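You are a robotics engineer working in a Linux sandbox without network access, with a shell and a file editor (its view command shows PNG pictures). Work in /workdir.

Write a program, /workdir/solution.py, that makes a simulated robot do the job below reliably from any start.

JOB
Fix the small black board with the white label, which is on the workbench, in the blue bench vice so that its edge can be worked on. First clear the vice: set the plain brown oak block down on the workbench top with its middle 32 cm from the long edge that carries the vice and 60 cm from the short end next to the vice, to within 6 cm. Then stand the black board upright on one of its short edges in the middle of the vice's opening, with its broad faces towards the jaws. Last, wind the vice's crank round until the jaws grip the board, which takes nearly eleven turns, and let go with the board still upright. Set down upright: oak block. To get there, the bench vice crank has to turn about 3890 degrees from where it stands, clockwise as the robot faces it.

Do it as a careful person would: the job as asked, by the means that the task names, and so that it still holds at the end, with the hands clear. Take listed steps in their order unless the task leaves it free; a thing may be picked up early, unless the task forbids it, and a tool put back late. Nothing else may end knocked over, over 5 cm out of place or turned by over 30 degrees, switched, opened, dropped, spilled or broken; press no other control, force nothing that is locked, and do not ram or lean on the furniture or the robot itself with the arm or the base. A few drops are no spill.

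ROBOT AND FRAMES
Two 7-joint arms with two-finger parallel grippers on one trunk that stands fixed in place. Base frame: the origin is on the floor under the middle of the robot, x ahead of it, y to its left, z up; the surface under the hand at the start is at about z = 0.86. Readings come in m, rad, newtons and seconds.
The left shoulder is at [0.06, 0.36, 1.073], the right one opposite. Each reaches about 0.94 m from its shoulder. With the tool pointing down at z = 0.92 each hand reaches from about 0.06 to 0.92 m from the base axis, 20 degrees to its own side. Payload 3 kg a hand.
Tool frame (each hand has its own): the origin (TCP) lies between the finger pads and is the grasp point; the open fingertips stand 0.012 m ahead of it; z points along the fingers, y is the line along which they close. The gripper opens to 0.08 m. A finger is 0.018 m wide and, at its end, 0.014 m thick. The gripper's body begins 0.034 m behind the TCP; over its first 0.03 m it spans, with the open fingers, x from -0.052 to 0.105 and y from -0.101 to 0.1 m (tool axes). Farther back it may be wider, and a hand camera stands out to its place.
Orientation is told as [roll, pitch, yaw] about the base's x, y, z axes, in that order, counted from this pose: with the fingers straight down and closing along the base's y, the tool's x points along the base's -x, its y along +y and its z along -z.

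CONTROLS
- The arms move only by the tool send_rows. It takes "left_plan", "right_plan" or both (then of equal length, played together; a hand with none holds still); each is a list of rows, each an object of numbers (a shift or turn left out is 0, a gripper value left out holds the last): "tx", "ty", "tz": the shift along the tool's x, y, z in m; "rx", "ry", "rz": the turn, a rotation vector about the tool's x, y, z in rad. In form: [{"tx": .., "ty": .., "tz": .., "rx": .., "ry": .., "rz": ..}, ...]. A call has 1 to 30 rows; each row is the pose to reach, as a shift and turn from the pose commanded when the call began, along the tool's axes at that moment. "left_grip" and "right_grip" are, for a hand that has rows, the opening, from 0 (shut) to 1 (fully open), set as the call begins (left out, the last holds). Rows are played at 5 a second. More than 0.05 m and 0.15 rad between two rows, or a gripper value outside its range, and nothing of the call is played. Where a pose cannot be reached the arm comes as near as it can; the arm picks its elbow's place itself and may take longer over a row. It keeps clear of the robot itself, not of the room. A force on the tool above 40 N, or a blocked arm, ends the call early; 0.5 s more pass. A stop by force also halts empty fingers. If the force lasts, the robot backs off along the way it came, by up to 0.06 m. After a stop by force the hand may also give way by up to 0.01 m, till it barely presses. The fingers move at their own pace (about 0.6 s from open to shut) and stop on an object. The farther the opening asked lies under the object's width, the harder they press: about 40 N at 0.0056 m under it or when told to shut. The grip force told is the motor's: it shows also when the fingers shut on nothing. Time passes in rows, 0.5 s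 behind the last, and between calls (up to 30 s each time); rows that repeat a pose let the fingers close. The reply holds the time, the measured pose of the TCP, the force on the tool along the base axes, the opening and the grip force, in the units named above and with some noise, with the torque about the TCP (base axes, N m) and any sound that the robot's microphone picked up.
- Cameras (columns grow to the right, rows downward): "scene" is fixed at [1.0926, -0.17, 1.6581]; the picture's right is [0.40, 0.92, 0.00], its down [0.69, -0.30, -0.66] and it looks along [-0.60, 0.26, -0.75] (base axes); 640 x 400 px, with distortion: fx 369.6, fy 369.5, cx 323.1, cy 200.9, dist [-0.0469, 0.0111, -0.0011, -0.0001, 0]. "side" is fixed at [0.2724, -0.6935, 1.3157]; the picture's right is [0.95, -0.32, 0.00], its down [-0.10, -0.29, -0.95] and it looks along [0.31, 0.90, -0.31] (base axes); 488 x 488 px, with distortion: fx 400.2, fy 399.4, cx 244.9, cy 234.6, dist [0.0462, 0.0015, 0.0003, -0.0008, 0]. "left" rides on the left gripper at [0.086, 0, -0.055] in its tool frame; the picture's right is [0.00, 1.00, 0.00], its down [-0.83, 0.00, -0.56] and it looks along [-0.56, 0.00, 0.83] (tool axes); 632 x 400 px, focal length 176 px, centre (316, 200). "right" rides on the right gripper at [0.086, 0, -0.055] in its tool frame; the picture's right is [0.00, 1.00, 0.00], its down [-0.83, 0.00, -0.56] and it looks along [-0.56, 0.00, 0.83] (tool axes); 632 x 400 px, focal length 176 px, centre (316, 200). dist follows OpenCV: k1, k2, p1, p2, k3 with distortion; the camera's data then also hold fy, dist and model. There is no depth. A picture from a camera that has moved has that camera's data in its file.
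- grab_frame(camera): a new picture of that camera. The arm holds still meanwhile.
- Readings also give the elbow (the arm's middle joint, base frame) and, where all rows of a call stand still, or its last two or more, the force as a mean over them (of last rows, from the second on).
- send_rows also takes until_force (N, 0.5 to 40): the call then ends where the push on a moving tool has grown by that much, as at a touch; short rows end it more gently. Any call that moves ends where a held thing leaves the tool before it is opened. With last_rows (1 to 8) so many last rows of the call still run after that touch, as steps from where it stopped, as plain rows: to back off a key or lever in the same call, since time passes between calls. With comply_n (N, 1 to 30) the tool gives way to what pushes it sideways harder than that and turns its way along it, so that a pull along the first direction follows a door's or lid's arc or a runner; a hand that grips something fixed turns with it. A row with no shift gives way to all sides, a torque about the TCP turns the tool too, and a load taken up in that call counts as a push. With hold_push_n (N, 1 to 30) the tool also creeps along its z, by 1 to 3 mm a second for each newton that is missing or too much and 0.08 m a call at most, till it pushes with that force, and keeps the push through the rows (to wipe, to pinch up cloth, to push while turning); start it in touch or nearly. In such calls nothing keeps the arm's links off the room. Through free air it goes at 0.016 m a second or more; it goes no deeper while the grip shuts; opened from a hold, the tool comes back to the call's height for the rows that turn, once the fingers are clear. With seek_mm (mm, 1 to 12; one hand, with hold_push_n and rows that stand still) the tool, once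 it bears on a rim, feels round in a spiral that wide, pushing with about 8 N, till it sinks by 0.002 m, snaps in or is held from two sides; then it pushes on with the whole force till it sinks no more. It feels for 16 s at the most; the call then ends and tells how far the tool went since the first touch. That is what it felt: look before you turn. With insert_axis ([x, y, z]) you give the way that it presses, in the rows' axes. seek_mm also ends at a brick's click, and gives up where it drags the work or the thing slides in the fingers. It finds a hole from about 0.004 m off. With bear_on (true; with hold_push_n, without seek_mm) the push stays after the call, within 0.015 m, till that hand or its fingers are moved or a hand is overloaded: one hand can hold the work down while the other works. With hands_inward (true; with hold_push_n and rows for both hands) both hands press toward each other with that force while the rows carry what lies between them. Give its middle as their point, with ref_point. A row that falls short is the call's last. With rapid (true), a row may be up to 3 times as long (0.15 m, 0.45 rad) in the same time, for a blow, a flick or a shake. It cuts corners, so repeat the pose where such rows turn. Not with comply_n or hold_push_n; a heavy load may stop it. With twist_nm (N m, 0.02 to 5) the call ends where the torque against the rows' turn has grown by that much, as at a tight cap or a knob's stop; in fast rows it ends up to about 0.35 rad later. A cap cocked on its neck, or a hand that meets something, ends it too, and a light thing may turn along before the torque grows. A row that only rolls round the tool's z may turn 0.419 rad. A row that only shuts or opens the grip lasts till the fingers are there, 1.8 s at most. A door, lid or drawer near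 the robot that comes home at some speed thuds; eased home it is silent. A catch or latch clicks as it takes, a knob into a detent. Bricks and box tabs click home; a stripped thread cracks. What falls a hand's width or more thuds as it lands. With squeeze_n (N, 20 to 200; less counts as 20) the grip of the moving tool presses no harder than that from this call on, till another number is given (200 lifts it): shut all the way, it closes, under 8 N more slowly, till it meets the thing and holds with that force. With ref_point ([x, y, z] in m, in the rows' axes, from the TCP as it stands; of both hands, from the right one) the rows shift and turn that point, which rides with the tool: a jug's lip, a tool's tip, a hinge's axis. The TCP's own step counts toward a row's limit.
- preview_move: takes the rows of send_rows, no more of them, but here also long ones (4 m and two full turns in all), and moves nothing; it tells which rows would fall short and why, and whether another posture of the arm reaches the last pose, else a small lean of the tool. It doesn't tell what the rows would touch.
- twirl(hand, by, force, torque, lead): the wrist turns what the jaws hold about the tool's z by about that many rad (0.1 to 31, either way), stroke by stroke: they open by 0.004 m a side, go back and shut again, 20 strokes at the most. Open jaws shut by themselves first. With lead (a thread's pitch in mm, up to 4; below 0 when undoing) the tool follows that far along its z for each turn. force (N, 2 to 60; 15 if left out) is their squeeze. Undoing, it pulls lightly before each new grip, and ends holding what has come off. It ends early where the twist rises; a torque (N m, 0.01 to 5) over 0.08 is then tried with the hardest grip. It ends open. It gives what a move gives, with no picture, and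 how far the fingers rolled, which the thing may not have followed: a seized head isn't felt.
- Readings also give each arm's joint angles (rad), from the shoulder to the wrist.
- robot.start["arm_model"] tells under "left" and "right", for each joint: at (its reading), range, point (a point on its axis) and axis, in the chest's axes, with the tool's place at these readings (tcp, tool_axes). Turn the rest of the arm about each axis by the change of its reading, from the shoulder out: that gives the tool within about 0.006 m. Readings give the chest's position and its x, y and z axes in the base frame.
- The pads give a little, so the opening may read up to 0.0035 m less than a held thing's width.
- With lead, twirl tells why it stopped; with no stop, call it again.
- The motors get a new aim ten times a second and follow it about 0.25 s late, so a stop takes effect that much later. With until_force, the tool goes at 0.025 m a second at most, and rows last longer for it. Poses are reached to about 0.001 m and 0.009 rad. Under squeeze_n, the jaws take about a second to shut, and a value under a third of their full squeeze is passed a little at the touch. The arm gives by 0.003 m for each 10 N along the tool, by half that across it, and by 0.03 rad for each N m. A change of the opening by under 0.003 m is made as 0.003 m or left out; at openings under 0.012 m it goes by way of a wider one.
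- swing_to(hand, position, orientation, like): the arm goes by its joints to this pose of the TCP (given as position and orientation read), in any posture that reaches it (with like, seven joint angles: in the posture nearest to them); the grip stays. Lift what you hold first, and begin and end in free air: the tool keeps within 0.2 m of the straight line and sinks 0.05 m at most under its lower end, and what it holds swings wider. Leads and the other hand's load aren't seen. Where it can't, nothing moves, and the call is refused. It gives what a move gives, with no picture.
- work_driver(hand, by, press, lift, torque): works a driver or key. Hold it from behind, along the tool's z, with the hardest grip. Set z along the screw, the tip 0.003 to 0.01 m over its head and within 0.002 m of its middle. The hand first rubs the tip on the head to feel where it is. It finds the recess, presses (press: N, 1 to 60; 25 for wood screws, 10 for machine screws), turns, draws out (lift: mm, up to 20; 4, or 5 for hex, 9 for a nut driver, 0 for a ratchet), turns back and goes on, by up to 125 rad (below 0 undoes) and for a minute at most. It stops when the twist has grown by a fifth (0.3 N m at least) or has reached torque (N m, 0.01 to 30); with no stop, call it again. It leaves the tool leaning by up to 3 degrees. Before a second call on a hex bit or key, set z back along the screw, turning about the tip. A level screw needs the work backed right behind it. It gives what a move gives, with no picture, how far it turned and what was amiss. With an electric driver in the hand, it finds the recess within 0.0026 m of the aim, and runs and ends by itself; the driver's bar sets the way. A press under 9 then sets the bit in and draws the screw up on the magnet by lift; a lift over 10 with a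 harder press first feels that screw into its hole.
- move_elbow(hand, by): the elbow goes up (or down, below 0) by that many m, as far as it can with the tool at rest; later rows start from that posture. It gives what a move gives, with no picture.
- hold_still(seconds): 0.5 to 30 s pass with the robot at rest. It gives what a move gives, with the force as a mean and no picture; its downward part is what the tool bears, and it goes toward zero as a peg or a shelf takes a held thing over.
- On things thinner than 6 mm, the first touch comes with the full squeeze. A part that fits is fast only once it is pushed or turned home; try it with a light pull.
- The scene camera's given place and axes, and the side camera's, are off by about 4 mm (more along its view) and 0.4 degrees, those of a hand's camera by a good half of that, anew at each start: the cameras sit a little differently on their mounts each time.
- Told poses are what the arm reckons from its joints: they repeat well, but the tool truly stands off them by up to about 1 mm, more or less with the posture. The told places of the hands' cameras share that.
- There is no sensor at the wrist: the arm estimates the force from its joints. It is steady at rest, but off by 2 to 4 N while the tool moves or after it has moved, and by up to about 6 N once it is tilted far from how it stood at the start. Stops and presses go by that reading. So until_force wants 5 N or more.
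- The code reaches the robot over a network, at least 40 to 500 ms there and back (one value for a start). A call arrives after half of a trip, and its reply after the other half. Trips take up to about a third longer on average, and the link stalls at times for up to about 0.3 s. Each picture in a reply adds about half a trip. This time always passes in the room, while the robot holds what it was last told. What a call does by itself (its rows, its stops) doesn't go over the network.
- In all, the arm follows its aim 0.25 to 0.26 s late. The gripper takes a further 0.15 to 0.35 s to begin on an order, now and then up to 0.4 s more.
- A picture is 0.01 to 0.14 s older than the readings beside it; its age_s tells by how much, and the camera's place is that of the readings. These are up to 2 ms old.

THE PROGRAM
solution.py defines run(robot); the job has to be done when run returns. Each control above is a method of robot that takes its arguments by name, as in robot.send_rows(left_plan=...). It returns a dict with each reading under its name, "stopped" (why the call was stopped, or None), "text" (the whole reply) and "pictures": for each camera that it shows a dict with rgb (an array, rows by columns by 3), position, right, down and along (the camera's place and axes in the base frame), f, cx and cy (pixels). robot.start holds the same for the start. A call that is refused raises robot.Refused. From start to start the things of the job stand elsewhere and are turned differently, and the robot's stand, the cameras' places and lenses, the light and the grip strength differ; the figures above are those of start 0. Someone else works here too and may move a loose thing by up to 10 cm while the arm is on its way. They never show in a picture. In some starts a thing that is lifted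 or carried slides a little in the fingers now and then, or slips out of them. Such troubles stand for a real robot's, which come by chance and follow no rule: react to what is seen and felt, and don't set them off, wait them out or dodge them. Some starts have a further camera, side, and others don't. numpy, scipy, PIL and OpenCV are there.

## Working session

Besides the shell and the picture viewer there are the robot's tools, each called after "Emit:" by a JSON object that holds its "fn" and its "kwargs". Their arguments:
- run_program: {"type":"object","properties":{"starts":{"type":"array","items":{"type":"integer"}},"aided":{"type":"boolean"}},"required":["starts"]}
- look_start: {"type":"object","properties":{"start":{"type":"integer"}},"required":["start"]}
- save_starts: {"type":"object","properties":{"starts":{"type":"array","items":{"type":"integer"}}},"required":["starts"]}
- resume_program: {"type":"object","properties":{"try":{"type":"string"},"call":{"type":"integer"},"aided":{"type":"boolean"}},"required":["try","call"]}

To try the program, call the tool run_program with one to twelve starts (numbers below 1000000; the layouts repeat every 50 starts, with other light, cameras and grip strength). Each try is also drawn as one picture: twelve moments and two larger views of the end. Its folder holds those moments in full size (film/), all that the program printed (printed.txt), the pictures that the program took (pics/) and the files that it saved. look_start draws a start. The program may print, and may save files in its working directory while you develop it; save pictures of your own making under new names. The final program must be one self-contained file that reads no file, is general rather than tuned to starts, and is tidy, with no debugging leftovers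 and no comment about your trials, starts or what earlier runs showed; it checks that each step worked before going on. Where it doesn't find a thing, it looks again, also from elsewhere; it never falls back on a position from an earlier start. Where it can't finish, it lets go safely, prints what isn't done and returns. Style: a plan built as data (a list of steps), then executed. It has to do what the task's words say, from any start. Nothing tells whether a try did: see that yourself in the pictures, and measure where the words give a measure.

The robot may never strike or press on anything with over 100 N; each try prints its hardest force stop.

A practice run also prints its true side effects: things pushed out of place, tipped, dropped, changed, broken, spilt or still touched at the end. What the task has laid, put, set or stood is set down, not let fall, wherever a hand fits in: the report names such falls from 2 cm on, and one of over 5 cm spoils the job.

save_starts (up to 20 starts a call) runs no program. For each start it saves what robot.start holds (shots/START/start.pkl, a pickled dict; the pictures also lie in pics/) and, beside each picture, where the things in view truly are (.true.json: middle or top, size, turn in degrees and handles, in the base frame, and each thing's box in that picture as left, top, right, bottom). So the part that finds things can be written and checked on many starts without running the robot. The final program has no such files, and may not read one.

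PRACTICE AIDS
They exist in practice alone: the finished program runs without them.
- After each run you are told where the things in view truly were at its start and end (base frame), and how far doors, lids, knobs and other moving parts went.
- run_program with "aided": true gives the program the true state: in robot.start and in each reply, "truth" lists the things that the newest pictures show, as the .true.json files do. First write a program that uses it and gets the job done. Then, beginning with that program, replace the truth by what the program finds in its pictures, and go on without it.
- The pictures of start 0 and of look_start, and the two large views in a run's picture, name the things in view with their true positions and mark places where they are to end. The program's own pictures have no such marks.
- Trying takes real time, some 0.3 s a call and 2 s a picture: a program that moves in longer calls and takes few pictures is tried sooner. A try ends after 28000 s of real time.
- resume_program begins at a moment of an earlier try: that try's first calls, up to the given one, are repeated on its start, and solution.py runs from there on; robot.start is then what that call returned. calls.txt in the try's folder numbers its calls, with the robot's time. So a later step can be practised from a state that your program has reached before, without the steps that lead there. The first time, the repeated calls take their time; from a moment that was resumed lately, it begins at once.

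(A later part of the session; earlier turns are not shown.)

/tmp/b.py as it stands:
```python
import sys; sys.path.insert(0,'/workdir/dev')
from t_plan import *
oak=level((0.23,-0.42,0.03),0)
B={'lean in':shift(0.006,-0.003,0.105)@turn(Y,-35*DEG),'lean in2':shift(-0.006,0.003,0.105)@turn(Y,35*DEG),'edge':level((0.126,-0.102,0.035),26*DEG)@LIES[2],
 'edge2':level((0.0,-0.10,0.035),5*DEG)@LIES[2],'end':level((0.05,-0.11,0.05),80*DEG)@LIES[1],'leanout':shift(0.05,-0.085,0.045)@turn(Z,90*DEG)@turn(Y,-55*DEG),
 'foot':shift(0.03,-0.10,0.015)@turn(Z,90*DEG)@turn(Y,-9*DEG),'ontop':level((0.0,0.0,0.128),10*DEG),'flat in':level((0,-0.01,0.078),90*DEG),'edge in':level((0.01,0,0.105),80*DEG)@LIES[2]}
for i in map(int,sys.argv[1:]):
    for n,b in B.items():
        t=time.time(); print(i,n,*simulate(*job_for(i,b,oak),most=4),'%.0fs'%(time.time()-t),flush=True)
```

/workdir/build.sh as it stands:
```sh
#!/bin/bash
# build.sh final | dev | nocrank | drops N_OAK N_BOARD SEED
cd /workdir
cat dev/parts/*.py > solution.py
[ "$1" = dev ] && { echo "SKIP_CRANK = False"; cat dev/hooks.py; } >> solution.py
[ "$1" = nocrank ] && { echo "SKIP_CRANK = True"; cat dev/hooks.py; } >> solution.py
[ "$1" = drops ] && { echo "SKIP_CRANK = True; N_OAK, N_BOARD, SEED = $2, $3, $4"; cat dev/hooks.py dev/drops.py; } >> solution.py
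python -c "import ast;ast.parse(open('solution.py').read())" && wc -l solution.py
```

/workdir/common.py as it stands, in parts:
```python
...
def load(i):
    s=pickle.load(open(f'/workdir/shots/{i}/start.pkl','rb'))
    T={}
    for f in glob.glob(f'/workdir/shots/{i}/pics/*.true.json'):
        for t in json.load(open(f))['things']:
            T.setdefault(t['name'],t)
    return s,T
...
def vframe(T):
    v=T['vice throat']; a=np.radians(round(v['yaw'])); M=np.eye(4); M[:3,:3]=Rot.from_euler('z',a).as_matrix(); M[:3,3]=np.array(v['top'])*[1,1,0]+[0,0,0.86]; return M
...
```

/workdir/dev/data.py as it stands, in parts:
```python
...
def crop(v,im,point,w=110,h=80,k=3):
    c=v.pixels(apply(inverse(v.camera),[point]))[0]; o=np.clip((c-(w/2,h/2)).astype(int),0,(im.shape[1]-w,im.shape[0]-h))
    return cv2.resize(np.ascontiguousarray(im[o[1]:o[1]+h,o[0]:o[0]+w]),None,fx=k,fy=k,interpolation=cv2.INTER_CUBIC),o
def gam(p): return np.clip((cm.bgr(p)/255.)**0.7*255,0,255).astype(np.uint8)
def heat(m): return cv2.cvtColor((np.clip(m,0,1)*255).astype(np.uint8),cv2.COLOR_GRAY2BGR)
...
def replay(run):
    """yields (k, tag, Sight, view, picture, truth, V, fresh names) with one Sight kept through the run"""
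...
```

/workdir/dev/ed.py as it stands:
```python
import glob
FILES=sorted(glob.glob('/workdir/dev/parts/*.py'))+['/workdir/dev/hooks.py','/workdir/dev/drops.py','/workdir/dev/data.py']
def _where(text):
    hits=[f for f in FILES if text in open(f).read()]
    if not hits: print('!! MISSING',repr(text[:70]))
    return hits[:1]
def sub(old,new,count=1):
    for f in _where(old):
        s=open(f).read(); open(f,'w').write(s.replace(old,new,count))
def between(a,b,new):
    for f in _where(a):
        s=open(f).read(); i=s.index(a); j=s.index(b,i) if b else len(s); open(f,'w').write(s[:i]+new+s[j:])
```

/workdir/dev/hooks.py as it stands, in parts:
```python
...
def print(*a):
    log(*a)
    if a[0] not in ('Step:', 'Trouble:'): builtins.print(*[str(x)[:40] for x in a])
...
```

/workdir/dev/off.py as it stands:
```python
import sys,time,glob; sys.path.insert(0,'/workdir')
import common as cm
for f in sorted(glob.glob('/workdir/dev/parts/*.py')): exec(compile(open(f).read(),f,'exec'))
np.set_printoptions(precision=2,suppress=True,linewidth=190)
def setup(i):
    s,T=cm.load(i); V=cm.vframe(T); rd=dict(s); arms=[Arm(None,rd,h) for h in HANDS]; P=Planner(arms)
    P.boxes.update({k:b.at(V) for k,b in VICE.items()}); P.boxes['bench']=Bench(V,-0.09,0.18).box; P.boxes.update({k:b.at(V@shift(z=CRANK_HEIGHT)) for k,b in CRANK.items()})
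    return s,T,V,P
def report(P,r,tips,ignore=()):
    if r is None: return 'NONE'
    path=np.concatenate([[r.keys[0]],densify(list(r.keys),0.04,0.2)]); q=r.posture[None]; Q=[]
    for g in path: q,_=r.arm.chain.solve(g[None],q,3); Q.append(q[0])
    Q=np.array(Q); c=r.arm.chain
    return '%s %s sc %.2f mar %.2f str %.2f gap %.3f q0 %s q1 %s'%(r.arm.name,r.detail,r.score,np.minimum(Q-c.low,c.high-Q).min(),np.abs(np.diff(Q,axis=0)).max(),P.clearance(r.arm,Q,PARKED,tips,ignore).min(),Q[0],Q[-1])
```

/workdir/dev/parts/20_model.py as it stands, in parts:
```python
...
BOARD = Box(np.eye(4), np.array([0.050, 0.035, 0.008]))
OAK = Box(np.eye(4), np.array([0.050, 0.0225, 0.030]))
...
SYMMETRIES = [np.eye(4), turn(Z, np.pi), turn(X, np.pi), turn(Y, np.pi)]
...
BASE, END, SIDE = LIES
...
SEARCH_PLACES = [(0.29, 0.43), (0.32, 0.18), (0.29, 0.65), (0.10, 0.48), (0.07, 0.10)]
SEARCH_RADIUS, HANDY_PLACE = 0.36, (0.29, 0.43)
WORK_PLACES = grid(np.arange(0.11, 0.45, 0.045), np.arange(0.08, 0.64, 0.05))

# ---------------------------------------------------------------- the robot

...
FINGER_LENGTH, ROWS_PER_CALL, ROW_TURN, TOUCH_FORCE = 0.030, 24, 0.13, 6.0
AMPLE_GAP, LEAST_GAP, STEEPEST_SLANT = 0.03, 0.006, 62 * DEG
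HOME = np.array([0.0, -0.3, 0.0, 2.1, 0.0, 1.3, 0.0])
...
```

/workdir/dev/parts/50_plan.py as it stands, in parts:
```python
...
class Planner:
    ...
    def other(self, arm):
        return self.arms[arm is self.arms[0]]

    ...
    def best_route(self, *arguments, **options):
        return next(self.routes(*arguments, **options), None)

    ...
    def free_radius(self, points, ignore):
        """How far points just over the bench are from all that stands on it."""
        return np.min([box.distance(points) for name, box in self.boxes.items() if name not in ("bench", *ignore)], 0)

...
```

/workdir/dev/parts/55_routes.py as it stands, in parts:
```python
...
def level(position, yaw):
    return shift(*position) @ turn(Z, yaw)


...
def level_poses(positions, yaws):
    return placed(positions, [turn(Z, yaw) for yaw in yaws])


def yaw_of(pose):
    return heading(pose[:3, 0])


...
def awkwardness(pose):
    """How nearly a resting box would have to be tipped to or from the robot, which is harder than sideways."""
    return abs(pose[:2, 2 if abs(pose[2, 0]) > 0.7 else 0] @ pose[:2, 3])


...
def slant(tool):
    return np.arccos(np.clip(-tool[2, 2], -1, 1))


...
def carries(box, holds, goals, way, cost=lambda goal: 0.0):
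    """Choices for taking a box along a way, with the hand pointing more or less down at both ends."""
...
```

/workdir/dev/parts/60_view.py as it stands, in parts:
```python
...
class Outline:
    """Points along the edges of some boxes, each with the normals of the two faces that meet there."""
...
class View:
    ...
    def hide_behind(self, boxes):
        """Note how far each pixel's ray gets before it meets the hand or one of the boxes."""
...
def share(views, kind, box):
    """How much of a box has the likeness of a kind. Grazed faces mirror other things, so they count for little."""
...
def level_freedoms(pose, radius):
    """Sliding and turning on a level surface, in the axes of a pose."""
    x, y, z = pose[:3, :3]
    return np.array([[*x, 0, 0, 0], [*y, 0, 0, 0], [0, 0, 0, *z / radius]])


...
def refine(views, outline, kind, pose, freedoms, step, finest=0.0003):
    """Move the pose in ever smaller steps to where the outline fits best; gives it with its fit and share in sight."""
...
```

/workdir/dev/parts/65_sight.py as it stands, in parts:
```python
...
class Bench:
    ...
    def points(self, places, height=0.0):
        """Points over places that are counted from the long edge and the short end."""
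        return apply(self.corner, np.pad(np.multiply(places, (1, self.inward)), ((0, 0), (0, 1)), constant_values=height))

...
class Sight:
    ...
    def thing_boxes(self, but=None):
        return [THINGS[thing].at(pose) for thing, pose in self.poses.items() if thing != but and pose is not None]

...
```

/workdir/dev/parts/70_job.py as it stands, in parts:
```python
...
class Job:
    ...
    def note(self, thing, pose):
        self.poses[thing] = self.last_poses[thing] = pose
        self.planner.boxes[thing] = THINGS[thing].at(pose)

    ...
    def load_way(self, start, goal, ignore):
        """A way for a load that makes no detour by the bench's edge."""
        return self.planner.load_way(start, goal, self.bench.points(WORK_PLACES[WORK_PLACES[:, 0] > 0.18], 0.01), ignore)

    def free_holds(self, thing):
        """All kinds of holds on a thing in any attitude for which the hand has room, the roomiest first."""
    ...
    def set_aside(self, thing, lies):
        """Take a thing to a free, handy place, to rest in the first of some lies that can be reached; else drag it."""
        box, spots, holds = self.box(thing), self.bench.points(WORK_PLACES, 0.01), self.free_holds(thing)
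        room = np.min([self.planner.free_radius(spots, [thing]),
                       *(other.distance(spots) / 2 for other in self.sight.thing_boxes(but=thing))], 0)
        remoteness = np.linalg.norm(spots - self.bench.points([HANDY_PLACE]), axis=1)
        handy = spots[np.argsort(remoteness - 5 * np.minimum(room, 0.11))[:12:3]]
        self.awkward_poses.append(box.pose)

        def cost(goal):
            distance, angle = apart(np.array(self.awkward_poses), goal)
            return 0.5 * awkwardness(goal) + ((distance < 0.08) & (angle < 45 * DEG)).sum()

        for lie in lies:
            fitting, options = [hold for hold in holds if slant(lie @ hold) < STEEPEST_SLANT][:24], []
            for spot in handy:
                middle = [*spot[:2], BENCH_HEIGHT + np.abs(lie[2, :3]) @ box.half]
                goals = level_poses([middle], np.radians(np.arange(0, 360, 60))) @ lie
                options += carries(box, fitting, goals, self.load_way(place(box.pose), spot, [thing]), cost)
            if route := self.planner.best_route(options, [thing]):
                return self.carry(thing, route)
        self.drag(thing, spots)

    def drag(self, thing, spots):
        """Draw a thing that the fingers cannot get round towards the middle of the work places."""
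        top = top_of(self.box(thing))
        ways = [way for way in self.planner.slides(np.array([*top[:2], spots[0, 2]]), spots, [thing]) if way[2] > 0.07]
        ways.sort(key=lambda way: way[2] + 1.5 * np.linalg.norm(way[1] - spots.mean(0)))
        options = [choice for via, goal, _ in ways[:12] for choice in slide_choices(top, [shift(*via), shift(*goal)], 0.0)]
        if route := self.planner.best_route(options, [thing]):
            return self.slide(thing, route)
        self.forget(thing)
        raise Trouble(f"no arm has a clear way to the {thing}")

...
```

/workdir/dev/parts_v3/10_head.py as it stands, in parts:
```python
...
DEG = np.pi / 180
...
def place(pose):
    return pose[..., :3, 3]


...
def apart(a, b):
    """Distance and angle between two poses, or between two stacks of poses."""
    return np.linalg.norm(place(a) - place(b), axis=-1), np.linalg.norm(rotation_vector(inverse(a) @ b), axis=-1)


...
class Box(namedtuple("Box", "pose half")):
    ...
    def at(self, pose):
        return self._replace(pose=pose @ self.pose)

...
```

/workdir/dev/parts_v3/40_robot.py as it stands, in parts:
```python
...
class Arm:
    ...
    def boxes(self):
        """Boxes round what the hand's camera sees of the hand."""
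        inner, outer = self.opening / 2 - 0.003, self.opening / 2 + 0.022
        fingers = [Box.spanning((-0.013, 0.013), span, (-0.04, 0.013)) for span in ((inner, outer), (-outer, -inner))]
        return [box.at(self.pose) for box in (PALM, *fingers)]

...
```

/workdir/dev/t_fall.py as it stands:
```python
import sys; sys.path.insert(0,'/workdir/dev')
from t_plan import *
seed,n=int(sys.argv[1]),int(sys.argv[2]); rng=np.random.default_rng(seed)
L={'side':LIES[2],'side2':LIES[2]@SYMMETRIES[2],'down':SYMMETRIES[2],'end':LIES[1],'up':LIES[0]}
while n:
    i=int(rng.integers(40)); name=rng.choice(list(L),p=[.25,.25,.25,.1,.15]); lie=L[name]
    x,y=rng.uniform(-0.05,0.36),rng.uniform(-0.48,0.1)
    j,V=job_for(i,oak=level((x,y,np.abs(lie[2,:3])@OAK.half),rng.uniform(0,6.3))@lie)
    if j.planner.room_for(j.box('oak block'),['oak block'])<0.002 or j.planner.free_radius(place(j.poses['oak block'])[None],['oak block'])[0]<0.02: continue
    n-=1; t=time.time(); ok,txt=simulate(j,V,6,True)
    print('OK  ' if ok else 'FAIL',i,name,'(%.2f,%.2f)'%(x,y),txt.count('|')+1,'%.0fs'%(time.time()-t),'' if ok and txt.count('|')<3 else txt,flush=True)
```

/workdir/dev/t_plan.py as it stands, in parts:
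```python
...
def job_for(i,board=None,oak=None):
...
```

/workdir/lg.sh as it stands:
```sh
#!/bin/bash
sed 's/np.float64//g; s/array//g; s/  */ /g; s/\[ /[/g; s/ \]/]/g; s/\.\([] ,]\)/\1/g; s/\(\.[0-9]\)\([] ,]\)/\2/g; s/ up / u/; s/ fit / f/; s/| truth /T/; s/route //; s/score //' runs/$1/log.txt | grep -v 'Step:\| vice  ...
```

```bash
cd /workdir; cat > /tmp/m.py <<'EOF'
import sys; sys.path.insert(0,'/workdir/dev')
from t_plan import *
name=sys.argv[1]; lie,to={'side':(SIDE,END),'end':(END,BASE)}[name]
for bx in (0.5,0.6,0.68,0.76):
  row=[]
  for by in (0.0,-0.2,-0.4):
    s=''
    for yaw in (0,45,90,135):
        j,V=job_for(0)
        for n in list(j.planner.boxes):
            if n not in('bench','pedestal'): del j.planner.boxes[n]
        j.note('oak block',level((bx,by,0.86+np.abs(lie[2,:3])@OAK.half),yaw*DEG)@lie)
        box=j.box('oak block'); holds=j.free_holds('oak block'); opts=[]
        for l in (to,to@SYMMETRIES[1]):
            fit=[h for h in holds if slant(l@h)<STEEPEST_SLANT and abs((l@h)[2,1])<.3]
            spot=place(box.pose).copy(); spot[2]=0.87
            goals=level_poses([[*spot[:2],0.86+np.abs(l[2,:3])@OAK.half]],np.radians(np.arange(0,360,60)))@l
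            opts+=carries(box,fit,goals,np.array([spot+(0,0,0.1)]*10))
        r=j.planner.best_route(opts,['oak block'])
        s+=' %s'%('%s%5.2f'%(r.arm.name[0],r.score) if r else '  --  ')
    row.append(s)
  print(name,bx,' |'.join(row),flush=True)
EOF
(python /tmp/m.py side > /tmp/m1 & python /tmp/m.py end > /tmp/m2; wait); cat /tmp/m1 /tmp/m2
python - <<'EOF'
import sys; sys.path.insert(0,'/workdir/dev')
from t_plan import *
for i in range(40):
    s,T=cm.load(i); V=cm.vframe(T); print(i,place(V)[:2].round(2),round(yaw_of(V)/DEG),end=' ; ')
EOF
```

```text
side 0.5  l 0.04 l 0.11 l 0.09 r 0.10 | l 0.08 l 0.10 r 0.09 r 0.06 | r 0.06 r 0.08 r 0.08 r 0.02
side 0.6  l 0.03 l 0.10 l 0.09 r 0.08 | r 0.04 r 0.08 r 0.10 r 0.07 | r 0.06 r 0.09 r 0.10 r 0.04
side 0.68  l-0.03 l 0.07 r 0.02 r 0.07 | r-0.36 r-0.20 r 0.10 r 0.04 | r-0.32 r 0.08 r 0.10 r 0.03
side 0.76  l-0.34 l-0.11 r-0.11 r-0.14 | r-0.22 r-0.03 r 0.09 r 0.04 | r-0.55 r-0.04 r 0.09 r 0.02
end 0.5  r 0.03 l 0.08 l 0.08 r 0.07 | l 0.05 l 0.07 r 0.04 r 0.03 | r-0.35 r-0.01 r 0.03 r 0.02
end 0.6  r 0.05 l 0.07 r 0.06 r 0.06 | l-0.00 r-0.05 r 0.06 r 0.05 | r-0.61 r 0.06 r 0.06 r 0.02
end 0.68  r 0.07 l 0.07 r 0.06 r 0.06 | r-0.21 r 0.00 r 0.04 r 0.04 | r-0.81 r 0.07 r 0.06 r 0.02
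end 0.76  r-0.23 r-0.32 r-0.35   --   | r-0.17 r 0.03 r 0.05   --   | r-0.21 r 0.01 r 0.07   --  
0 [0.59 0.27] 0 ; 1 [0.59 0.22] 0 ; 2 [0.59 0.22] 0 ; 3 [0.59 0.22] 0 ; 4 [0.59 0.22] 0 ; 5 [0.59 0.27] 0 ; 6 [0.59 0.27] 0 ; 7 [0.59 0.22] 0 ; 8 [0.59 0.22] 0 ; 9 [ 0.57 -0.26] -45 ; 10 [0.59 0.22] 0 ; 11 [0.59 0.22] 0 ; 12 [0.59 0.27] 0 ; 13 [ 0.57 -0.26] -45 ; 14 [ 0.71 -0.12] -45 ; 15 [ 0.61 -0.23] -45 ; 16 [0.59 0.27] 0 ; 17 [ 0.71 -0.12] -45 ; 18 [0.59 0.22] 0 ; 19 [0.59 0.22] 0 ; 20 [0.59 0.22] 0 ; 21 [ 0.57 -0.26] -45 ; 22 [0.59 0.22] 0 ; 23 [ 0.78 -0.05] -45 ; 24 [ 0.61 -0.23] -45 ; 25 [0.59 0.22] 0 ; 26 [0.59 0.22] 0 ; 27 [0.59 0.27] 0 ; 28 [0.59 0.22] 0 ; 29 [ 0.61 -0.23] -45 ; 30 [0.59 0.22] 0 ; 31 [0.59 0.22] 0 ; 32 [0.59 0.27] 0 ; 33 [0.59 0.22] 0 ; 34 [ 0.61 -0.23] -45 ; 35 [0.59 0.27] 0 ; 36 [0.59 0.22] 0 ; 37 [ 0.57 -0.26] -45 ; 38 [0.59 0.22] 0 ; 39 [0.59 0.27] 0 ; 
```

```bash
cd /workdir; cat > /tmp/e.py <<'EOF'
import sys; sys.path.insert(0,'dev')
from ed import *
sub('''        remoteness = np.linalg.norm(spots - self.bench.points([HANDY_PLACE]), axis=1)
        handy = spots[np.argsort(remoteness - 5 * np.minimum(room, 0.11))[:12:3]]
''','''        reach = np.min([np.linalg.norm((spots - arm.chain.points[0])[:, :2], axis=1) for arm in self.arms], 0)
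        drawbacks = np.abs(reach - HANDY_REACH) + 0.05 * NEAR_EDGE - 5 * np.minimum(room, 0.11)
        handy = spots[np.argsort(drawbacks)[:12:3]]
''')
sub('SEARCH_RADIUS, HANDY_PLACE = 0.36, (0.29, 0.43)','SEARCH_RADIUS = 0.36')
sub('''np.arange(0.08, 0.64, 0.05))
''','''np.arange(0.08, 0.64, 0.05))
NEAR_EDGE = WORK_PLACES[:, 0] < 0.18
''')
sub('WORK_PLACES[WORK_PLACES[:, 0] > 0.18]','WORK_PLACES[~NEAR_EDGE]')
sub('AMPLE_GAP, LEAST_GAP, STEEPEST_SLANT = 0.03, 0.006, 62 * DEG','AMPLE_GAP, LEAST_GAP, STEEPEST_SLANT, HANDY_REACH = 0.03, 0.006, 62 * DEG, 0.56')
EOF
python /tmp/e.py; ./build.sh dev; (timeout 560 python dev/t_fall.py 1 22 > /tmp/f1.txt & timeout 560 python dev/t_fall.py 2 22 > /tmp/f2.txt; wait); cat /tmp/f1.txt /tmp/f2.txt | grep -c OK;  cat /tmp/f1.txt /tmp/f2.txt | grep '|\|FAIL' | cut -c1-260
```

```text
1712 solution.py
41
FAIL 36 side (0.35,-0.18) 1 3s FAIL no arm has a clear way to the oak block
FAIL 11 down (0.27,-0.12) 6 30s oak l 0.09 sl[20, 20] spin-31 ->[24 10  3] | oak l -0.39 sl[55, 35] spin-60 ->[24 10  5]E | oak l -0.12 sl[0, 0] spin60 ->[24 10  5]E | oak l -0.49 sl[55, 35] spin180 ->[24 10  3] | oak l -0.03 sl[0, 0] spin0 ->[24 -5  3] | oak 
OK   14 side (0.30,0.02) 4 13s DRAG r -0.04 ->[34 -5] | DRAG r 0.14 ->[ 24 -10] | oak r -0.35 sl[35, 55] spin-1 ->[ 24 -45   5]E | oak r -0.33 sl[55, 35] spin225 ->[ 23 -42   3]
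OK   26 side2 (0.21,0.08) 5 19s DRAG l 0.12 ->[29 10] | DRAG l 0.16 ->[24 -5] | oak l -0.47 sl[35, 35] spin-126 ->[  7 -40   2]S | oak r 0.00 sl[45, 45] spin29 ->[  2 -40   5]E | oak r -0.03 sl[55, 35] spin74 ->[ 23 -42   3]
OK   27 down (0.30,-0.11) 4 13s oak l 0.12 sl[20, 20] spin-26 ->[24 10  3] | oak l -0.42 sl[55, 35] spin-60 ->[24 10  5]E | oak l -0.06 sl[0, 0] spin60 ->[24 10  5]E | oak l -0.41 sl[35, 55] spin-120 ->[ 25 -40   3]
OK   39 side2 (0.16,-0.48) 4 20s oak r 0.15 sl[0, 0] spin6 ->[  2 -45   2]S | oak r -0.12 sl[45, 45] spin-90 ->[ 16 -45   5]E | oak r 0.18 sl[0, 0] spin0 ->[  2 -45   5]E | oak r 0.08 sl[55, 35] spin30 ->[ 23 -42   3]
FAIL 22 down (0.32,0.02) 6 25s DRAG l 0.14 ->[29 -5] | oak l 0.04 sl[35, 35] spin13 ->[24 10  3] | oak l -0.38 sl[45, 45] spin-120 ->[ 16 -40   5]E | oak r 0.09 sl[0, 0] spin59 ->[ 16 -40   5]E | oak r -0.01 sl[0, 0] spin180 ->[ 16 -40   5]E | oak r -0.01 sl[5
```

```bash
cd /workdir; cat > /tmp/e.py <<'EOF'
import sys; sys.path.insert(0,'dev')
from ed import *
sub('NEAR_EDGE = WORK_PLACES[:, 0] < 0.18','NEAR_EDGE = (WORK_PLACES < 0.175).any(1)')
sub('drawbacks = np.abs(reach - HANDY_REACH) + 0.05 * NEAR_EDGE - 5 * np.minimum(room, 0.11)','remoteness = np.abs(reach - HANDY_REACH) + 0.3 * np.linalg.norm(spots - spots.mean(0), axis=1)')
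sub('handy = spots[np.argsort(drawbacks)[:12:3]]','handy = spots[np.argsort(remoteness + 0.05 * NEAR_EDGE - 5 * np.minimum(room, 0.11))[:12:3]]')
EOF
python /tmp/e.py; ./build.sh dev; cat dev/hooks.py; cat dev/drops.py; ./lg.sh 014_start27 1 12; ./lg.sh 014_start29 1 12
```

```text
1712 solution.py


# ---- development hooks
import builtins, inspect, pickle, time
np.set_printoptions(precision=3, suppress=True, linewidth=200)
NAMES = {"oak block": "oak block for the vice", "black board": "finish sample"}
DEV = dict(all={}, k=0, rd={'clock': 0}, skip_crank=SKIP_CRANK, fresh={})
def log(*a):
    with open('log.txt', 'a') as f: builtins.print('%4.0f' % DEV['rd'].get('clock', 0), *a, file=f)
def print(*a):
    log(*a)
    if a[0] not in ('Step:', 'Trouble:'): builtins.print(*[str(x)[:40] for x in a])
def _save(rd, pics, tag):
    DEV['k'] += 1
    d = {k: v for k, v in rd.items() if k not in ('pictures', 'text')}; d['pictures'] = pics; d['all'] = dict(DEV['all'])
    pickle.dump(d, open(f"g_{DEV['k']:02d}_{tag}.pkl", 'wb'))
_call = Arm.call
def call(self, control, **k):
    if DEV['k'] > 90 or any(t['centre'][2] < 0.8 for n, t in DEV['all'].items() if n in NAMES.values()): log('CAP'); raise SystemError('cap')
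    r = _call(self, control, **k); DEV['fresh'] = {t['name']: t for t in r.get('truth') or []}; DEV['all'].update(DEV['fresh'])
    if control == 'grab_frame':
        _save(self.readings, r['pictures'], k['camera'] + '_' + inspect.stack()[2].function)
    notes = [l[:90] for l in r['text'].split('\n') if any(w in l for w in ('reach', 'leant', 'sound', 'heard'))]
    if (r.get('stopped') and 'tool changed' not in r['stopped']) or notes: log('   stop', self.name, (r.get('stopped') or '')[:60], _loc(place(self.pose)), self.opening, notes)
    return r
Arm.call = call
_init = Job.__init__
def init(self, robot):
    _init(self, robot); DEV['rd'] = rd = self.arms[0].readings; DEV['job'] = self
    DEV['all'].update({t['name']: t for t in rd.get('truth') or []}); _save(rd, rd['pictures'], 'start')
Job.__init__ = init
def _vice():
    v = DEV['all'].get('vice throat'); return v and level([*v['top'][:2], 0.86], round(v['yaw']) * DEG)
def _loc(p):
    V = _vice(); V = DEV['job'].vice if V is None else V
    return (1000 * apply(inverse(V), [p])[0]).round(1)
def _tell(what, thing, score, P):
    t = DEV['all'].get(NAMES[thing])
    msg = 'NONE' if P is None else '%s up %s fit %.2f' % (_loc(place(P)), P[2, :3].round(2), score)
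    if t: msg += ' | truth %s tilt %s%s' % (_loc(t['centre']), t['tilt'], '' if NAMES[thing] in DEV['fresh'] else ' (old)')
    if t and P is not None:
        e = 1000 * np.linalg.norm(place(P) - t['centre']); msg += ' err %.1f %s' % (e, 'BIG' if e > 6 else '')
        if t['tilt'] < 5: msg += ' dyaw %.1f' % ((np.degrees(yaw_of(P)) - t['yaw'] + 90) % 180 - 90)
    log('   %s g%d' % (what, DEV['k']), thing[:3], msg)
_find = Sight.find
def find(self, thing, views, *a):
    r = _find(self, thing, views, *a); _tell('find%d' % len(views), thing, *r); return r
Sight.find = find
_check = Sight.check
def check(self, thing, view):
    P = _check(self, thing, view); _tell('check' if P is not None else 'CHECKFAIL', thing, *self.fit(thing, [view], self.poses[thing])); return P
Sight.check = check
_tg = Sight.top_grain
def top_grain(self, view, oak):
    g = _tg(self, view, oak); log('   grain g%d' % DEV['k'], '%.0f' % (1000 * g), 'up', oak[2, 2].round(1), 'tilt', DEV['all'][NAMES['oak block']]['tilt']); return g
Sight.top_grain = top_grain
_held = Sight.held
def held(self, arm, hold):
    h = _held(self, arm, hold); t = DEV['all'].get('finish sample'); d = hold @ inverse(h); P = arm.pose @ inverse(h)
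    log('   held g%d' % DEV['k'], 'same' if h is hold else ('CHANGE', (1000 * place(d)).round(1), np.degrees(rotation_vector(d)).round(1)),
        t and ('err', (_loc(place(P)) - _loc(t['centre'])).round(1), t['tilt'], round(np.degrees(np.arccos(abs(P[2, 2]))))), arm.opening, arm.read('grip_force'))
    return h
Sight.held = held
_cp = Sight.crank_phase
def crank_phase(*a):
    p = _cp(*a); log('   phase %.0f' % (p / DEG), DEV['all'].get('bench vice crank', {}).get('now')); return p
Sight.crank_phase = staticmethod(crank_phase)
_sd = Job.set_down
def set_down(self, arm, thing, carry, hold):
    try: _sd(self, arm, thing, carry, hold)
    finally: log('   set down %.1f mm above' % (1000 * (arm.pose[2, 3] - (carry.goal @ hold)[2, 3])))
Job.set_down = set_down
_nv = Job.note_vice
def note_vice(self, vice):
    _nv(self, vice); V = _vice()
    log('   vice', place(vice), V is not None and ((1000 * place(inverse(V) @ vice)).round(1), round(np.degrees(yaw_of(inverse(V) @ vice)), 2)), 'phase %.0f wound %.0f' % (self.phase / DEG, self.wound / DEG), DEV['all'].get('bench vice crank', {}).get('now'))
Job.note_vice = note_vice
_mb = Sight.measure_bench
def measure_bench(self, view, vice):
    b = _mb(self, view, vice); log('   bench', _loc(place(b.corner))); return b
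Sight.measure_bench = measure_bench
_enter = Job.enter
def enter(self, route, *a):
    if route: log('   route', '/'.join(f.function for f in inspect.stack()[1:3]), route.arm.name, 'score %.2f' % route.score, (_loc(place(route.detail.goal)).round(0), round(route.detail.spin / DEG)) if isinstance(route.detail, Carry) else [np.round(d, 2).tolist() if np.ndim(d) < 2 else [_loc(place(x)).round(0).tolist() for x in d] for d in route.detail])
    if self.bench is not None: cv2.imwrite('clutter.png', (255 * np.clip(self.bench.room / 0.1, 0, 1)).astype(np.uint8))
    return _enter(self, route, *a)
Job.enter = enter
_play = Arm.play
def play(self, poses, *a, **k):
    r = _play(self, poses, *a, **k); j = DEV['job']
    if inspect.stack()[1].function == 'stroke' and len(poses) > 1 and not a and (j.wound < 400 * DEG or j.wound > 3700 * DEG):
        log('   stroke %.0f' % (j.wound / DEG), DEV['all'].get('bench vice crank', {}).get('now'), self.read('force'), (1000 * (place(self.pose) - place(poses[-1]))).round(1), self.opening)
    return r
Arm.play = play
if SKIP_CRANK: del PLAN[3:]
_run = run
def run(robot):
    try: _run(robot)
    except SystemError: builtins.print('CAP')


# ---- development: injected drops
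DEV['left'] = {"oak block": N_OAK, "black board": N_BOARD}
_carry = Job.carry
def carry(self, thing, route):
    DEV.setdefault('rng', np.random.default_rng(SEED + int(1e4 * abs(self.vice[0, 3] + self.vice[1, 3]))))
    final = np.linalg.norm((place(route.detail.goal) - (self.oak_goal if thing == "oak block" else place(self.vice)))[:2]) < 0.03
    DEV['drop'] = thing if final and DEV['left'][thing] > 0 else None
    return _carry(self, thing, route)
Job.carry = carry
_move = Arm.move
def move(self, *keys, **k):
    thing, j = DEV.get('drop'), DEV['job']
    if not thing or len(keys) < 5: return _move(self, *keys, **k)
    rng = DEV['rng']; DEV['drop'] = None; DEV['left'][thing] -= 1
    path = densify([self.aim, *keys], 0.01, 0.1); d = np.linalg.norm((place(path) - place(j.vice))[:, :2], axis=1)
    if thing == "black board" or d[0] < 0.05:
        n = np.abs(d - rng.uniform(0.0 if thing == "black board" else 0.04, 0.15)).argmin(); _move(self, *path[:n + 1:3], path[n], **k)
    else:
        a = rng.uniform(0, 6.28); P = up(self.aim, 0.04); R = turn([np.cos(a), np.sin(a), 0], rng.uniform(0.5, 0.8))
        self.play(densify([self.aim, P, shift(*place(P)) @ R @ shift(*-place(P)) @ P], 0.02, ROW_TURN))
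    self.aim = self.pose; log('DROP', thing, _loc(place(self.pose)))
    self.grip(FULL_OPENING); self.grip(0.0)
    raise Trouble("injected drop")
Arm.move = move
 10 phase -6 0.0
 10 check g2 oak [6 -0 150] u[0 0 1] f0.64 T[0 0 150] tilt 0 err 6 BIG dyaw 0.1
 14 find1 g3 bla [106 -147 8] u[0 0 1] f0.57 T[107 -146 8] tilt 0 err 1 dyaw -0.4
 18 find2 g4 bla [106 -146 8] u[0 0 1] f0.56 T[107 -146 8] tilt 0 err 0 dyaw 0.1
 24 find3 g5 bla [106 -146 8] u[0 0 1] f0.53 T[107 -146 8] tilt 0 err 1 dyaw -0.3
 24 carry/carry left -0.47 (([214, -404, 30]), -45)
 37 check g6 oak [1 -0 150] u[0 0 1] f0.73 T[0 0 150] tilt 0 err 1 dyaw 0.5
 51 DROP oak block [123 -21 200]
 67 find1 g7 oak [374 -33 22] u[0 1 0] f0.77 T[374 -31 22] tilt 90 err 2 
 71 find2 g8 oak [374 -32 22] u[0 1 0] f0.78 T[374 -31 22] tilt 90 err 1 
 76 grain g9 25 u0 tilt 90
 83 grain g10 -22 u-0 tilt 90
 10 phase -6 0.0
 10 check g2 oak [4 0 150] u[0 0 1] f0.63 T[0 0 150] tilt 0 err 4 dyaw 1.2
 13 find1 g3 bla [266 -19 8] u[0 0 1] f0.58 T[268 -20 8] tilt 0 err 1 dyaw 0.6
 17 find2 g4 bla [266 -19 8] u[0 0 1] f0.57 T[268 -20 8] tilt 0 err 1 dyaw -0.2
 23 find3 g5 bla [267 -20 8] u[0 0 1] f0.55 T[268 -20 8] tilt 0 err 1 dyaw 0.1
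 23 carry/carry right 0.21 (([228, -422, 30]), -1)
 42 check g6 oak [3 0 150] u[0 0 1] f0.65 T[0 0 150] tilt 0 err 3 dyaw 0.2
 56 DROP oak block [27 -67 200]
 70 find1 g7 oak [8 -247 30] u[0 0 1] f0.75 T[24 -67 193] tilt 0 (old) err 242 BIG dyaw -39.2
 73 grain g8 -22 u1 tilt 0
 73 carry/carry right 0.05 (([108, -252, 50]), -36)
 80 check g9 oak [8 -248 30] u[0 0 -1] f0.65 T[24 -67 193] tilt 0 (old) err 243 BIG dyaw -39.7
```

```bash
cd /workdir; (timeout 560 python dev/t_fall.py 3 22 > /tmp/f1.txt & timeout 560 python /tmp/b.py 3 9 > /tmp/f2.txt; wait); cat /tmp/f1.txt | grep -c OK;  cat /tmp/f1.txt | grep '|\|FAIL' | cut -c1-260; cut -c1-200 /tmp/f2.txt
```

```text
19
FAIL 11 down (0.23,-0.00) 6 21s oak l -0.12 sl[0, 0] spin85 ->[ 16 -20   3] | oak r -0.47 sl[55, 35] spin120 ->[ 16 -20   5]E | oak r 0.00 sl[20, 20] spin59 ->[ 24 -35   5]E | oak r 0.01 sl[20, 20] spin0 ->[ 16 -20   5]E | oak l -0.25 sl[35, 55] spin0 ->[ 16 -
FAIL 2 side2 (0.30,0.08) 1 3s FAIL no arm has a clear way to the oak block
OK   11 side2 (0.19,-0.09) 5 19s oak l -0.50 sl[45, 45] spin28 ->[ 16 -20   5]E | oak r 0.00 sl[20, 20] spin59 ->[ 24 -35   5]E | oak r 0.01 sl[20, 20] spin0 ->[ 16 -20   5]E | oak l -0.25 sl[35, 55] spin0 ->[ 16 -20   3] | oak r 0.21 sl[0, 0] spin-14 ->[ 23 -
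FAIL 5 side (0.17,-0.36) 6 29s oak r -0.12 sl[45, 45] spin62 ->[ 29 -45   5]E | oak r -0.28 sl[35, 35] spin60 ->[ 29 -45   5]E | oak r -1.08 sl[20, 20] spin0 ->[ 29 -45   5]E | oak r -1.15 sl[35, 35] spin-60 ->[ 29 -45   5]E | oak r -1.98 sl[35, 35] spin0 ->[ 
OK   36 down (0.28,-0.00) 5 18s DRAG l 0.18 ->[ 24 -10] | oak l -0.49 sl[20, 20] spin88 ->[ 29 -10   3] | oak l -0.44 sl[20, 20] spin59 ->[24 -5  3] | oak r -0.83 sl[55, 35] spin60 ->[ 16 -45   5]E | oak r 0.05 sl[35, 55] spin15 ->[ 23 -42   3]
3 lean in True oak r 0.25 sl[0, 0] spin0 ->[ 23 -42   3] | bla l -0.26 sl[20, 35] spin-180 ->[ 0  0 12]E 2s
3 lean in2 True oak r 0.25 sl[0, 0] spin0 ->[ 23 -42   3] | bla l -0.12 sl[10, 45] spin0 ->[ 0  0 12]E 2s
3 edge True oak r 0.25 sl[0, 0] spin0 ->[ 23 -42   3] | DRAG l 0.18 ->[  7 -20] | bla l 0.05 sl[35, 55] spin63 ->[ 0  0 12]E 7s
3 edge2 True oak r 0.25 sl[0, 0] spin0 ->[ 23 -42   3] | DRAG l 0.13 ->[  7 -20] | bla l -0.08 sl[35, 55] spin85 ->[ 0  0 12]E 14s
3 end True oak r 0.25 sl[0, 0] spin0 ->[ 23 -42   3] | bla l 0.12 sl[20, 20] spin-80 ->[ 0  0 12]E 3s
3 leanout True oak r 0.25 sl[0, 0] spin0 ->[ 23 -42   3] | bla l -0.01 sl[55, 0] spin29 ->[  2 -20   1] | bla r -0.10 sl[34, 56] spin60 ->[ 0  0 12]E 6s
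3 foot True oak r 0.25 sl[0, 0] spin0 ->[ 23 -42   3] | DRAG r -0.15 ->[ 16 -15] | bla r -0.33 sl[44, 55] spin90 ->[ 0  0 12]E 28s
3 ontop True oak r 0.25 sl[0, 0] spin0 ->[ 23 -42   3] | bla l -0.04 sl[0, 0] spin49 ->[  2 -20   1] | bla l -0.29 sl[46, 44] spin-59 ->[ 0  0 12]E 7s
3 flat in True oak r 0.25 sl[0, 0] spin0 ->[ 23 -42   3] | DRAG l -0.13 ->[  7 -20] | bla l -0.44 sl[46, 44] spin0 ->[ 0  0 12]E 21s
3 edge in False oak r 0.25 sl[0, 0] spin0 ->[ 23 -42   3] | DRAG l 0.20 ->[ 20 -15] | SLIDE l 0.22 ->[  2 -35] | bla r -0.06 sl[34, 56] spin0 ->[ 0  0 12]E 13s
9 lean in True oak r 0.25 sl[0, 0] spin0 ->[ 23 -42   3] | bla r -0.22 sl[20, 35] spin0 ->[ 0  0 12]E 3s
9 lean in2 True oak r 0.25 sl[0, 0] spin0 ->[ 23 -42   3] | bla r -0.17 sl[20, 35] spin0 ->[ 0  0 12]E 3s
9 edge True oak r 0.25 sl[0, 0] spin0 ->[ 23 -42   3] | bla r -0.25 sl[55, 35] spin63 ->[ 0  0 12]E 3s
9 edge2 True oak r 0.25 sl[0, 0] spin0 ->[ 23 -42   3] | DRAG r 0.10 ->[ 11 -20] | bla r -0.11 sl[55, 35] spin85 ->[ 0  0 12]E 14s
9 end True oak r 0.25 sl[0, 0] spin0 ->[ 23 -42   3] | bla r 0.11 sl[20, 20] spin99 ->[ 0  0 12]E 3s
9 leanout True oak r 0.25 sl[0, 0] spin0 ->[ 23 -42   3] | bla r -0.03 sl[55, 0] spin15 ->[ 24 -10   1] | bla r -0.17 sl[34, 56] spin74 ->[ 0  0 12]E 7s
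9 foot True oak r 0.25 sl[0, 0] spin0 ->[ 23 -42   3] | DRAG r -0.20 ->[  2 -20] | bla r -0.42 sl[26, 55] spin-90 ->[ 0  0 12]E 29s
9 ontop True oak r 0.25 sl[0, 0] spin0 ->[ 23 -42   3] | bla r -0.26 sl[55, 35] spin-9 ->[ 0  0 12]E 4s
9 flat in False oak r 0.25 sl[0, 0] spin0 ->[ 23 -42   3] | DRAG r -0.18 ->[  6 -20] | SLIDE r 0.20 ->[  7 -25] | bla r -0.13 sl[34, 56] spin-45 ->[ 0  0 12]E 38s
9 edge in True oak r 0.25 sl[0, 0] spin0 ->[ 23 -42   3] | DRAG r 0.24 ->[ 20 -15] | bla r -0.14 sl[34, 56] spin-45 ->[ 0  0 12]E 8s
```

```bash
cd /workdir; cat > /tmp/e.py <<'EOF'
import sys; sys.path.insert(0,'dev')
from ed import *
between('        room = np.min([self.planner.free_radius(spots, [thing]),','        for lie in lies:','''        self.awkward_poses.append(box.pose)

        def cost(goal):
            distance, angle = apart(np.array(self.awkward_poses), goal)
            return 0.5 * awkwardness(goal) + ((distance < 0.08) & (angle < 45 * DEG)).sum()

''')
sub('            for spot in handy:','            for spot in self.handy_spots(thing, spots):')
sub('    def drag(self, thing, spots):','''    def handy_spots(self, thing, spots):
        """Some spots with room round them, in easy reach, and away from where a thing could not be handled."""
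        room = np.min([self.planner.free_radius(spots, [thing]),
                       *(other.distance(spots) / 1.5 for other in self.sight.thing_boxes(but=thing))], 0)
        reach = np.min([np.linalg.norm((spots - arm.chain.points[0])[:, :2], axis=1) for arm in self.arms], 0)
        failures = sum(np.linalg.norm(spots - place(pose), axis=1) < 0.08 for pose in self.awkward_poses)
        drawbacks = (np.abs(reach - HANDY_REACH) + 0.3 * np.linalg.norm(spots - spots.mean(0), axis=1)
                     + 0.05 * (NEAR_EDGE + failures) - 4 * np.minimum(room, 0.10))
        return spots[np.argsort(drawbacks)[:12:3]]

    def drag(self, thing, spots):''')
EOF
python /tmp/e.py; ./build.sh dev; cat dev/t_check.py; cat dev/data.py | tail -30; (timeout 560 python dev/t_fall.py 3 22 > /tmp/f1.txt & timeout 560 python dev/t_fall.py 4 22 > /tmp/f2.txt; wait); cat /tmp/f1.txt /tmp/f2.txt | grep -c OK;  cat /tmp/f1.txt /tmp/f2.txt | grep '|\|FAIL' | cut -c1-260
```

```text
1717 solution.py
import sys; sys.path.insert(0,'dev')
from data import *
rng=np.random.default_rng(0); rows=[]
for run in sys.argv[1:]:
    for k,tag,S,v,p,T,V,fresh in replay(run.split('/')[-1]):
        for t in THINGS:
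            P=S.poses[t]
            if P is None or NAMES[t] not in fresh or np.linalg.norm(place(P)-place(v.camera))>0.42: continue
            if t=='black board' and 0.02<P[2,3]-0.86 and abs(P[2,3]-0.98)>0.003: continue
            v.hide_behind(S.vice_boxes+S.thing_boxes(t)); seen=v.match(Outline([THINGS[t]],0.005),P[None],t,0.001)[1,0]
            if seen<0.6: continue
            sc,Q=S.fit(t,[v],P@shift(*(P[:3,:3].T@np.r_[rng.normal(size=2)*0.003,0]))); e=err(V,Q)-err(V,P)
            bad=max((s for s,R in (S.fit(t,[v],shift(*0.05*turn(Z,a)[:3,0])@P) for a in rng.uniform(0,6.3,3)) if apart(R,P)[0]>0.008),default=0)
            rows.append((t[:3]+('V' if P[2,3]>0.95 else 'B'),run[-9:],k,tag,sc,share([v],t,THINGS[t].at(P)),np.linalg.norm(e[:3]),bad,np.linalg.norm(place(P)-place(v.camera))))
pickle.dump(rows,open(f'v/rows_{len(sys.argv)}_{sys.argv[1][-5:]}.pkl','wb'))
for kind in sorted({r[0] for r in rows}):
    R=[r for r in rows if r[0]==kind]; a=np.array([r[4:] for r in R])
    print(kind,len(R),'score',np.percentile(a[:,0],[0,5,25,50]),'share',np.percentile(a[:,1],[0,5,50]),'err',np.percentile(a[:,2],[50,90,100]),'bad',np.percentile(a[:,3],[90,97,100]))
    print('    low:',[(r[1],r[2],r[3][-7:],round(r[4],2),round(r[8],2)) for r in sorted(R,key=lambda r:r[4])[:5]])
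NAMES = {"oak block": "oak block for the vice", "black board": "finish sample"}
def know(S,V):
    S.vice_boxes=[b.at(V) for b in VICE.values()]; B=Bench(V,-0.09,0.18); S.bench_points=B.cells.reshape(-1,3); S.bench=B; return B
def load_view(run,k,closed=None):
    f=glob.glob(f'/workdir/runs/{run}/g_{k:02d}_*.pkl')[0]; r=pickle.load(open(f,'rb')); T=r['all']; V=cm.vframe(T); S=sight_for(r); know(S,V)
    c=(T.get('bench vice crank',{}).get('now') or 0)/360*0.006 if closed is None else closed
    S.vice_boxes=[b.at(V@shift(c) if n in MOVING_PARTS else V) for n,b in VICE.items()]
    h,p=list(r['pictures'].items())[0]; return S,S.admit(h,p),p,T,V
def crop(v,im,point,w=110,h=80,k=3):
    c=v.pixels(apply(inverse(v.camera),[point]))[0]; o=np.clip((c-(w/2,h/2)).astype(int),0,(im.shape[1]-w,im.shape[0]-h))
    return cv2.resize(np.ascontiguousarray(im[o[1]:o[1]+h,o[0]:o[0]+w]),None,fx=k,fy=k,interpolation=cv2.INTER_CUBIC),o
def gam(p): return np.clip((cm.bgr(p)/255.)**0.7*255,0,255).astype(np.uint8)
def heat(m): return cv2.cvtColor((np.clip(m,0,1)*255).astype(np.uint8),cv2.COLOR_GRAY2BGR)
def truth_pose(t,V):
    if t['tilt']<3: return cm.bframe(t)
    if abs(t['tilt']-90)<3 and abs(t['centre'][2]-0.98)<0.003: return level(t['centre'],np.radians(t['yaw']+90))@LIES[1]
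def replay(run):
    """yields (k, tag, Sight, view, picture, truth, V, fresh names) with one Sight kept through the run"""
    S=None
    for f in sorted(glob.glob(f'/workdir/runs/{run}/g_*.pkl'),key=lambda f:int(f.split('/')[-1].split('_')[1])):
        r=pickle.load(open(f,'rb')); T=r['all']; k=int(f.split('/')[-1].split('_')[1])
        if S is None:
            S=sight_for(r); V=cm.vframe(T)
            for it in r['pictures'].items(): S.admit(*it)
            know(S,V); continue
        S.arms['left'].readings.update(r); c=(T.get('bench vice crank',{}).get('now') or 0)/360*0.006
        S.vice_boxes=[b.at(V@shift(c) if n in MOVING_PARTS else V) for n,b in VICE.items()]
        for t in THINGS: S.poses[t]=truth_pose(T[NAMES[t]],V)
        h,p=list(r['pictures'].items())[0]
        yield k,f.split('/')[-1].split('_',2)[2][:-4],S,S.admit(h,p),p,T,V,[t['name'] for t in r.get('truth') or []]
32
FAIL 2 side2 (0.30,0.08) 1 3s FAIL no arm has a clear way to the oak block
OK   36 down (0.28,-0.00) 4 15s DRAG l 0.18 ->[ 24 -10] | oak l -0.23 sl[20, 20] spin28 ->[ 20 -30   3] | oak r -0.05 sl[35, 55] spin120 ->[  2 -45   5]E | oak r -0.21 sl[55, 35] spin74 ->[ 23 -42   3]
FAIL 23 down (0.24,0.07) 1 5s FAIL no arm has a clear way to the oak block
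OK   5 side2 (0.28,-0.42) 5 19s oak r -0.48 sl[35, 55] spin188 ->[ 11 -45   5]E | oak r 0.14 sl[0, 0] spin0 ->[ 20 -45   5]E | oak r -0.04 sl[35, 35] spin60 ->[ 20 -15   5]E | oak l -0.77 sl[55, 35] spin-60 ->[  2 -15   3] | oak r 0.09 sl[15, 15] spin-59 ->[ 2/workdir/dev/t_plan.py:15: RuntimeWarning: invalid value encountered in arccos
  g=inverse(V)@r.detail.goal; sl=[round(np.degrees(np.arccos(-k[2,2]))) for k in (r.keys[1],r.keys[-2])]
Traceback (most recent call last):
  File "/workdir/dev/t_fall.py", line 10, in <module>
    n-=1; t=time.time(); ok,txt=simulate(j,V,6,True)
                                ~~~~~~~~^^^^^^^^^^^^
  File "/workdir/dev/t_plan.py", line 25, in simulate
    if not j.oak_is_placed(): j.move_oak()
                              ~~~~~~~~~~^^
  File "/workdir/dev/parts/70_job.py", line 317, in move_oak
    self.set_aside("oak block", [BASE, END, OTHER_END, SIDE, OTHER_SIDE, TOP])
    ~~~~~~~~~~~~~~^^^^^^^^^^^^^^^^^^^^^^^^^^^^^^^^^^^^^^^^^^^^^^^^^^^^^^^^^^^^
  File "/workdir/dev/parts/70_job.py", line 238, in set_aside
    return self.carry(thing, route)
           ~~~~~~~~~~^^^^^^^^^^^^^^
  File "/workdir/dev/t_plan.py", line 15, in carry
    g=inverse(V)@r.detail.goal; sl=[round(np.degrees(np.arccos(-k[2,2]))) for k in (r.keys[1],r.keys[-2])]
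                                    ~~~~~^^^^^^^^^^^^^^^^^^^^^^^^^^^^^^^^
ValueError: cannot convert float NaN to integer
```

```bash
cd /workdir; sed -i 's/np.arccos(-k\[2,2\])/slant(k)/' dev/t_plan.py; cat > /tmp/s.py <<'EOF'
import sys; sys.path.insert(0,'/workdir/dev')
from data import *
tiles=[]
for run in ('014_start27','014_start29','014_start28'):
    row=[]
    for k,tag,S,v,p,T,V,fresh in replay(run):
        if k in (3,4):
            t='black board'; P=S.poses[t]; v.hide_behind(S.vice_boxes+S.thing_boxes(t))
            Q,fit,seen=refine([v],Outline([BOARD],0.005),t,P,level_freedoms(P,0.05),0.005)
            print(run,k,'fit %.2f seen %.2f share %.2f label %.3f score %.2f'%(fit,seen,share([v],t,BOARD.at(Q)),share([v],'label',BOARD.at(Q)),S.fit(t,[v],P)[0]))
            row+= [crop(v,gam(p),place(P))[0],crop(v,heat(v.likeness[t]),place(P))[0]]
        if k>4: break
    tiles.append(np.hstack(row))
cv2.imwrite('v/a.png',np.vstack(tiles))
EOF
python /tmp/s.py
```

```text
014_start27 3 fit 0.81 seen 1.00 share 1.00 label 0.503 score 0.81
014_start27 4 fit 0.81 seen 1.00 share 1.00 label 0.362 score 0.81
014_start29 3 fit 0.82 seen 1.00 share 1.00 label 0.224 score 0.82
014_start29 4 fit 0.80 seen 1.00 share 1.00 label 0.240 score 0.80
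014_start28 3 fit 0.55 seen 0.64 share 1.00 label 0.416 score 0.55
014_start28 4 fit 0.00 seen 0.00 share 0.00 label 0.000 score 0.00
```

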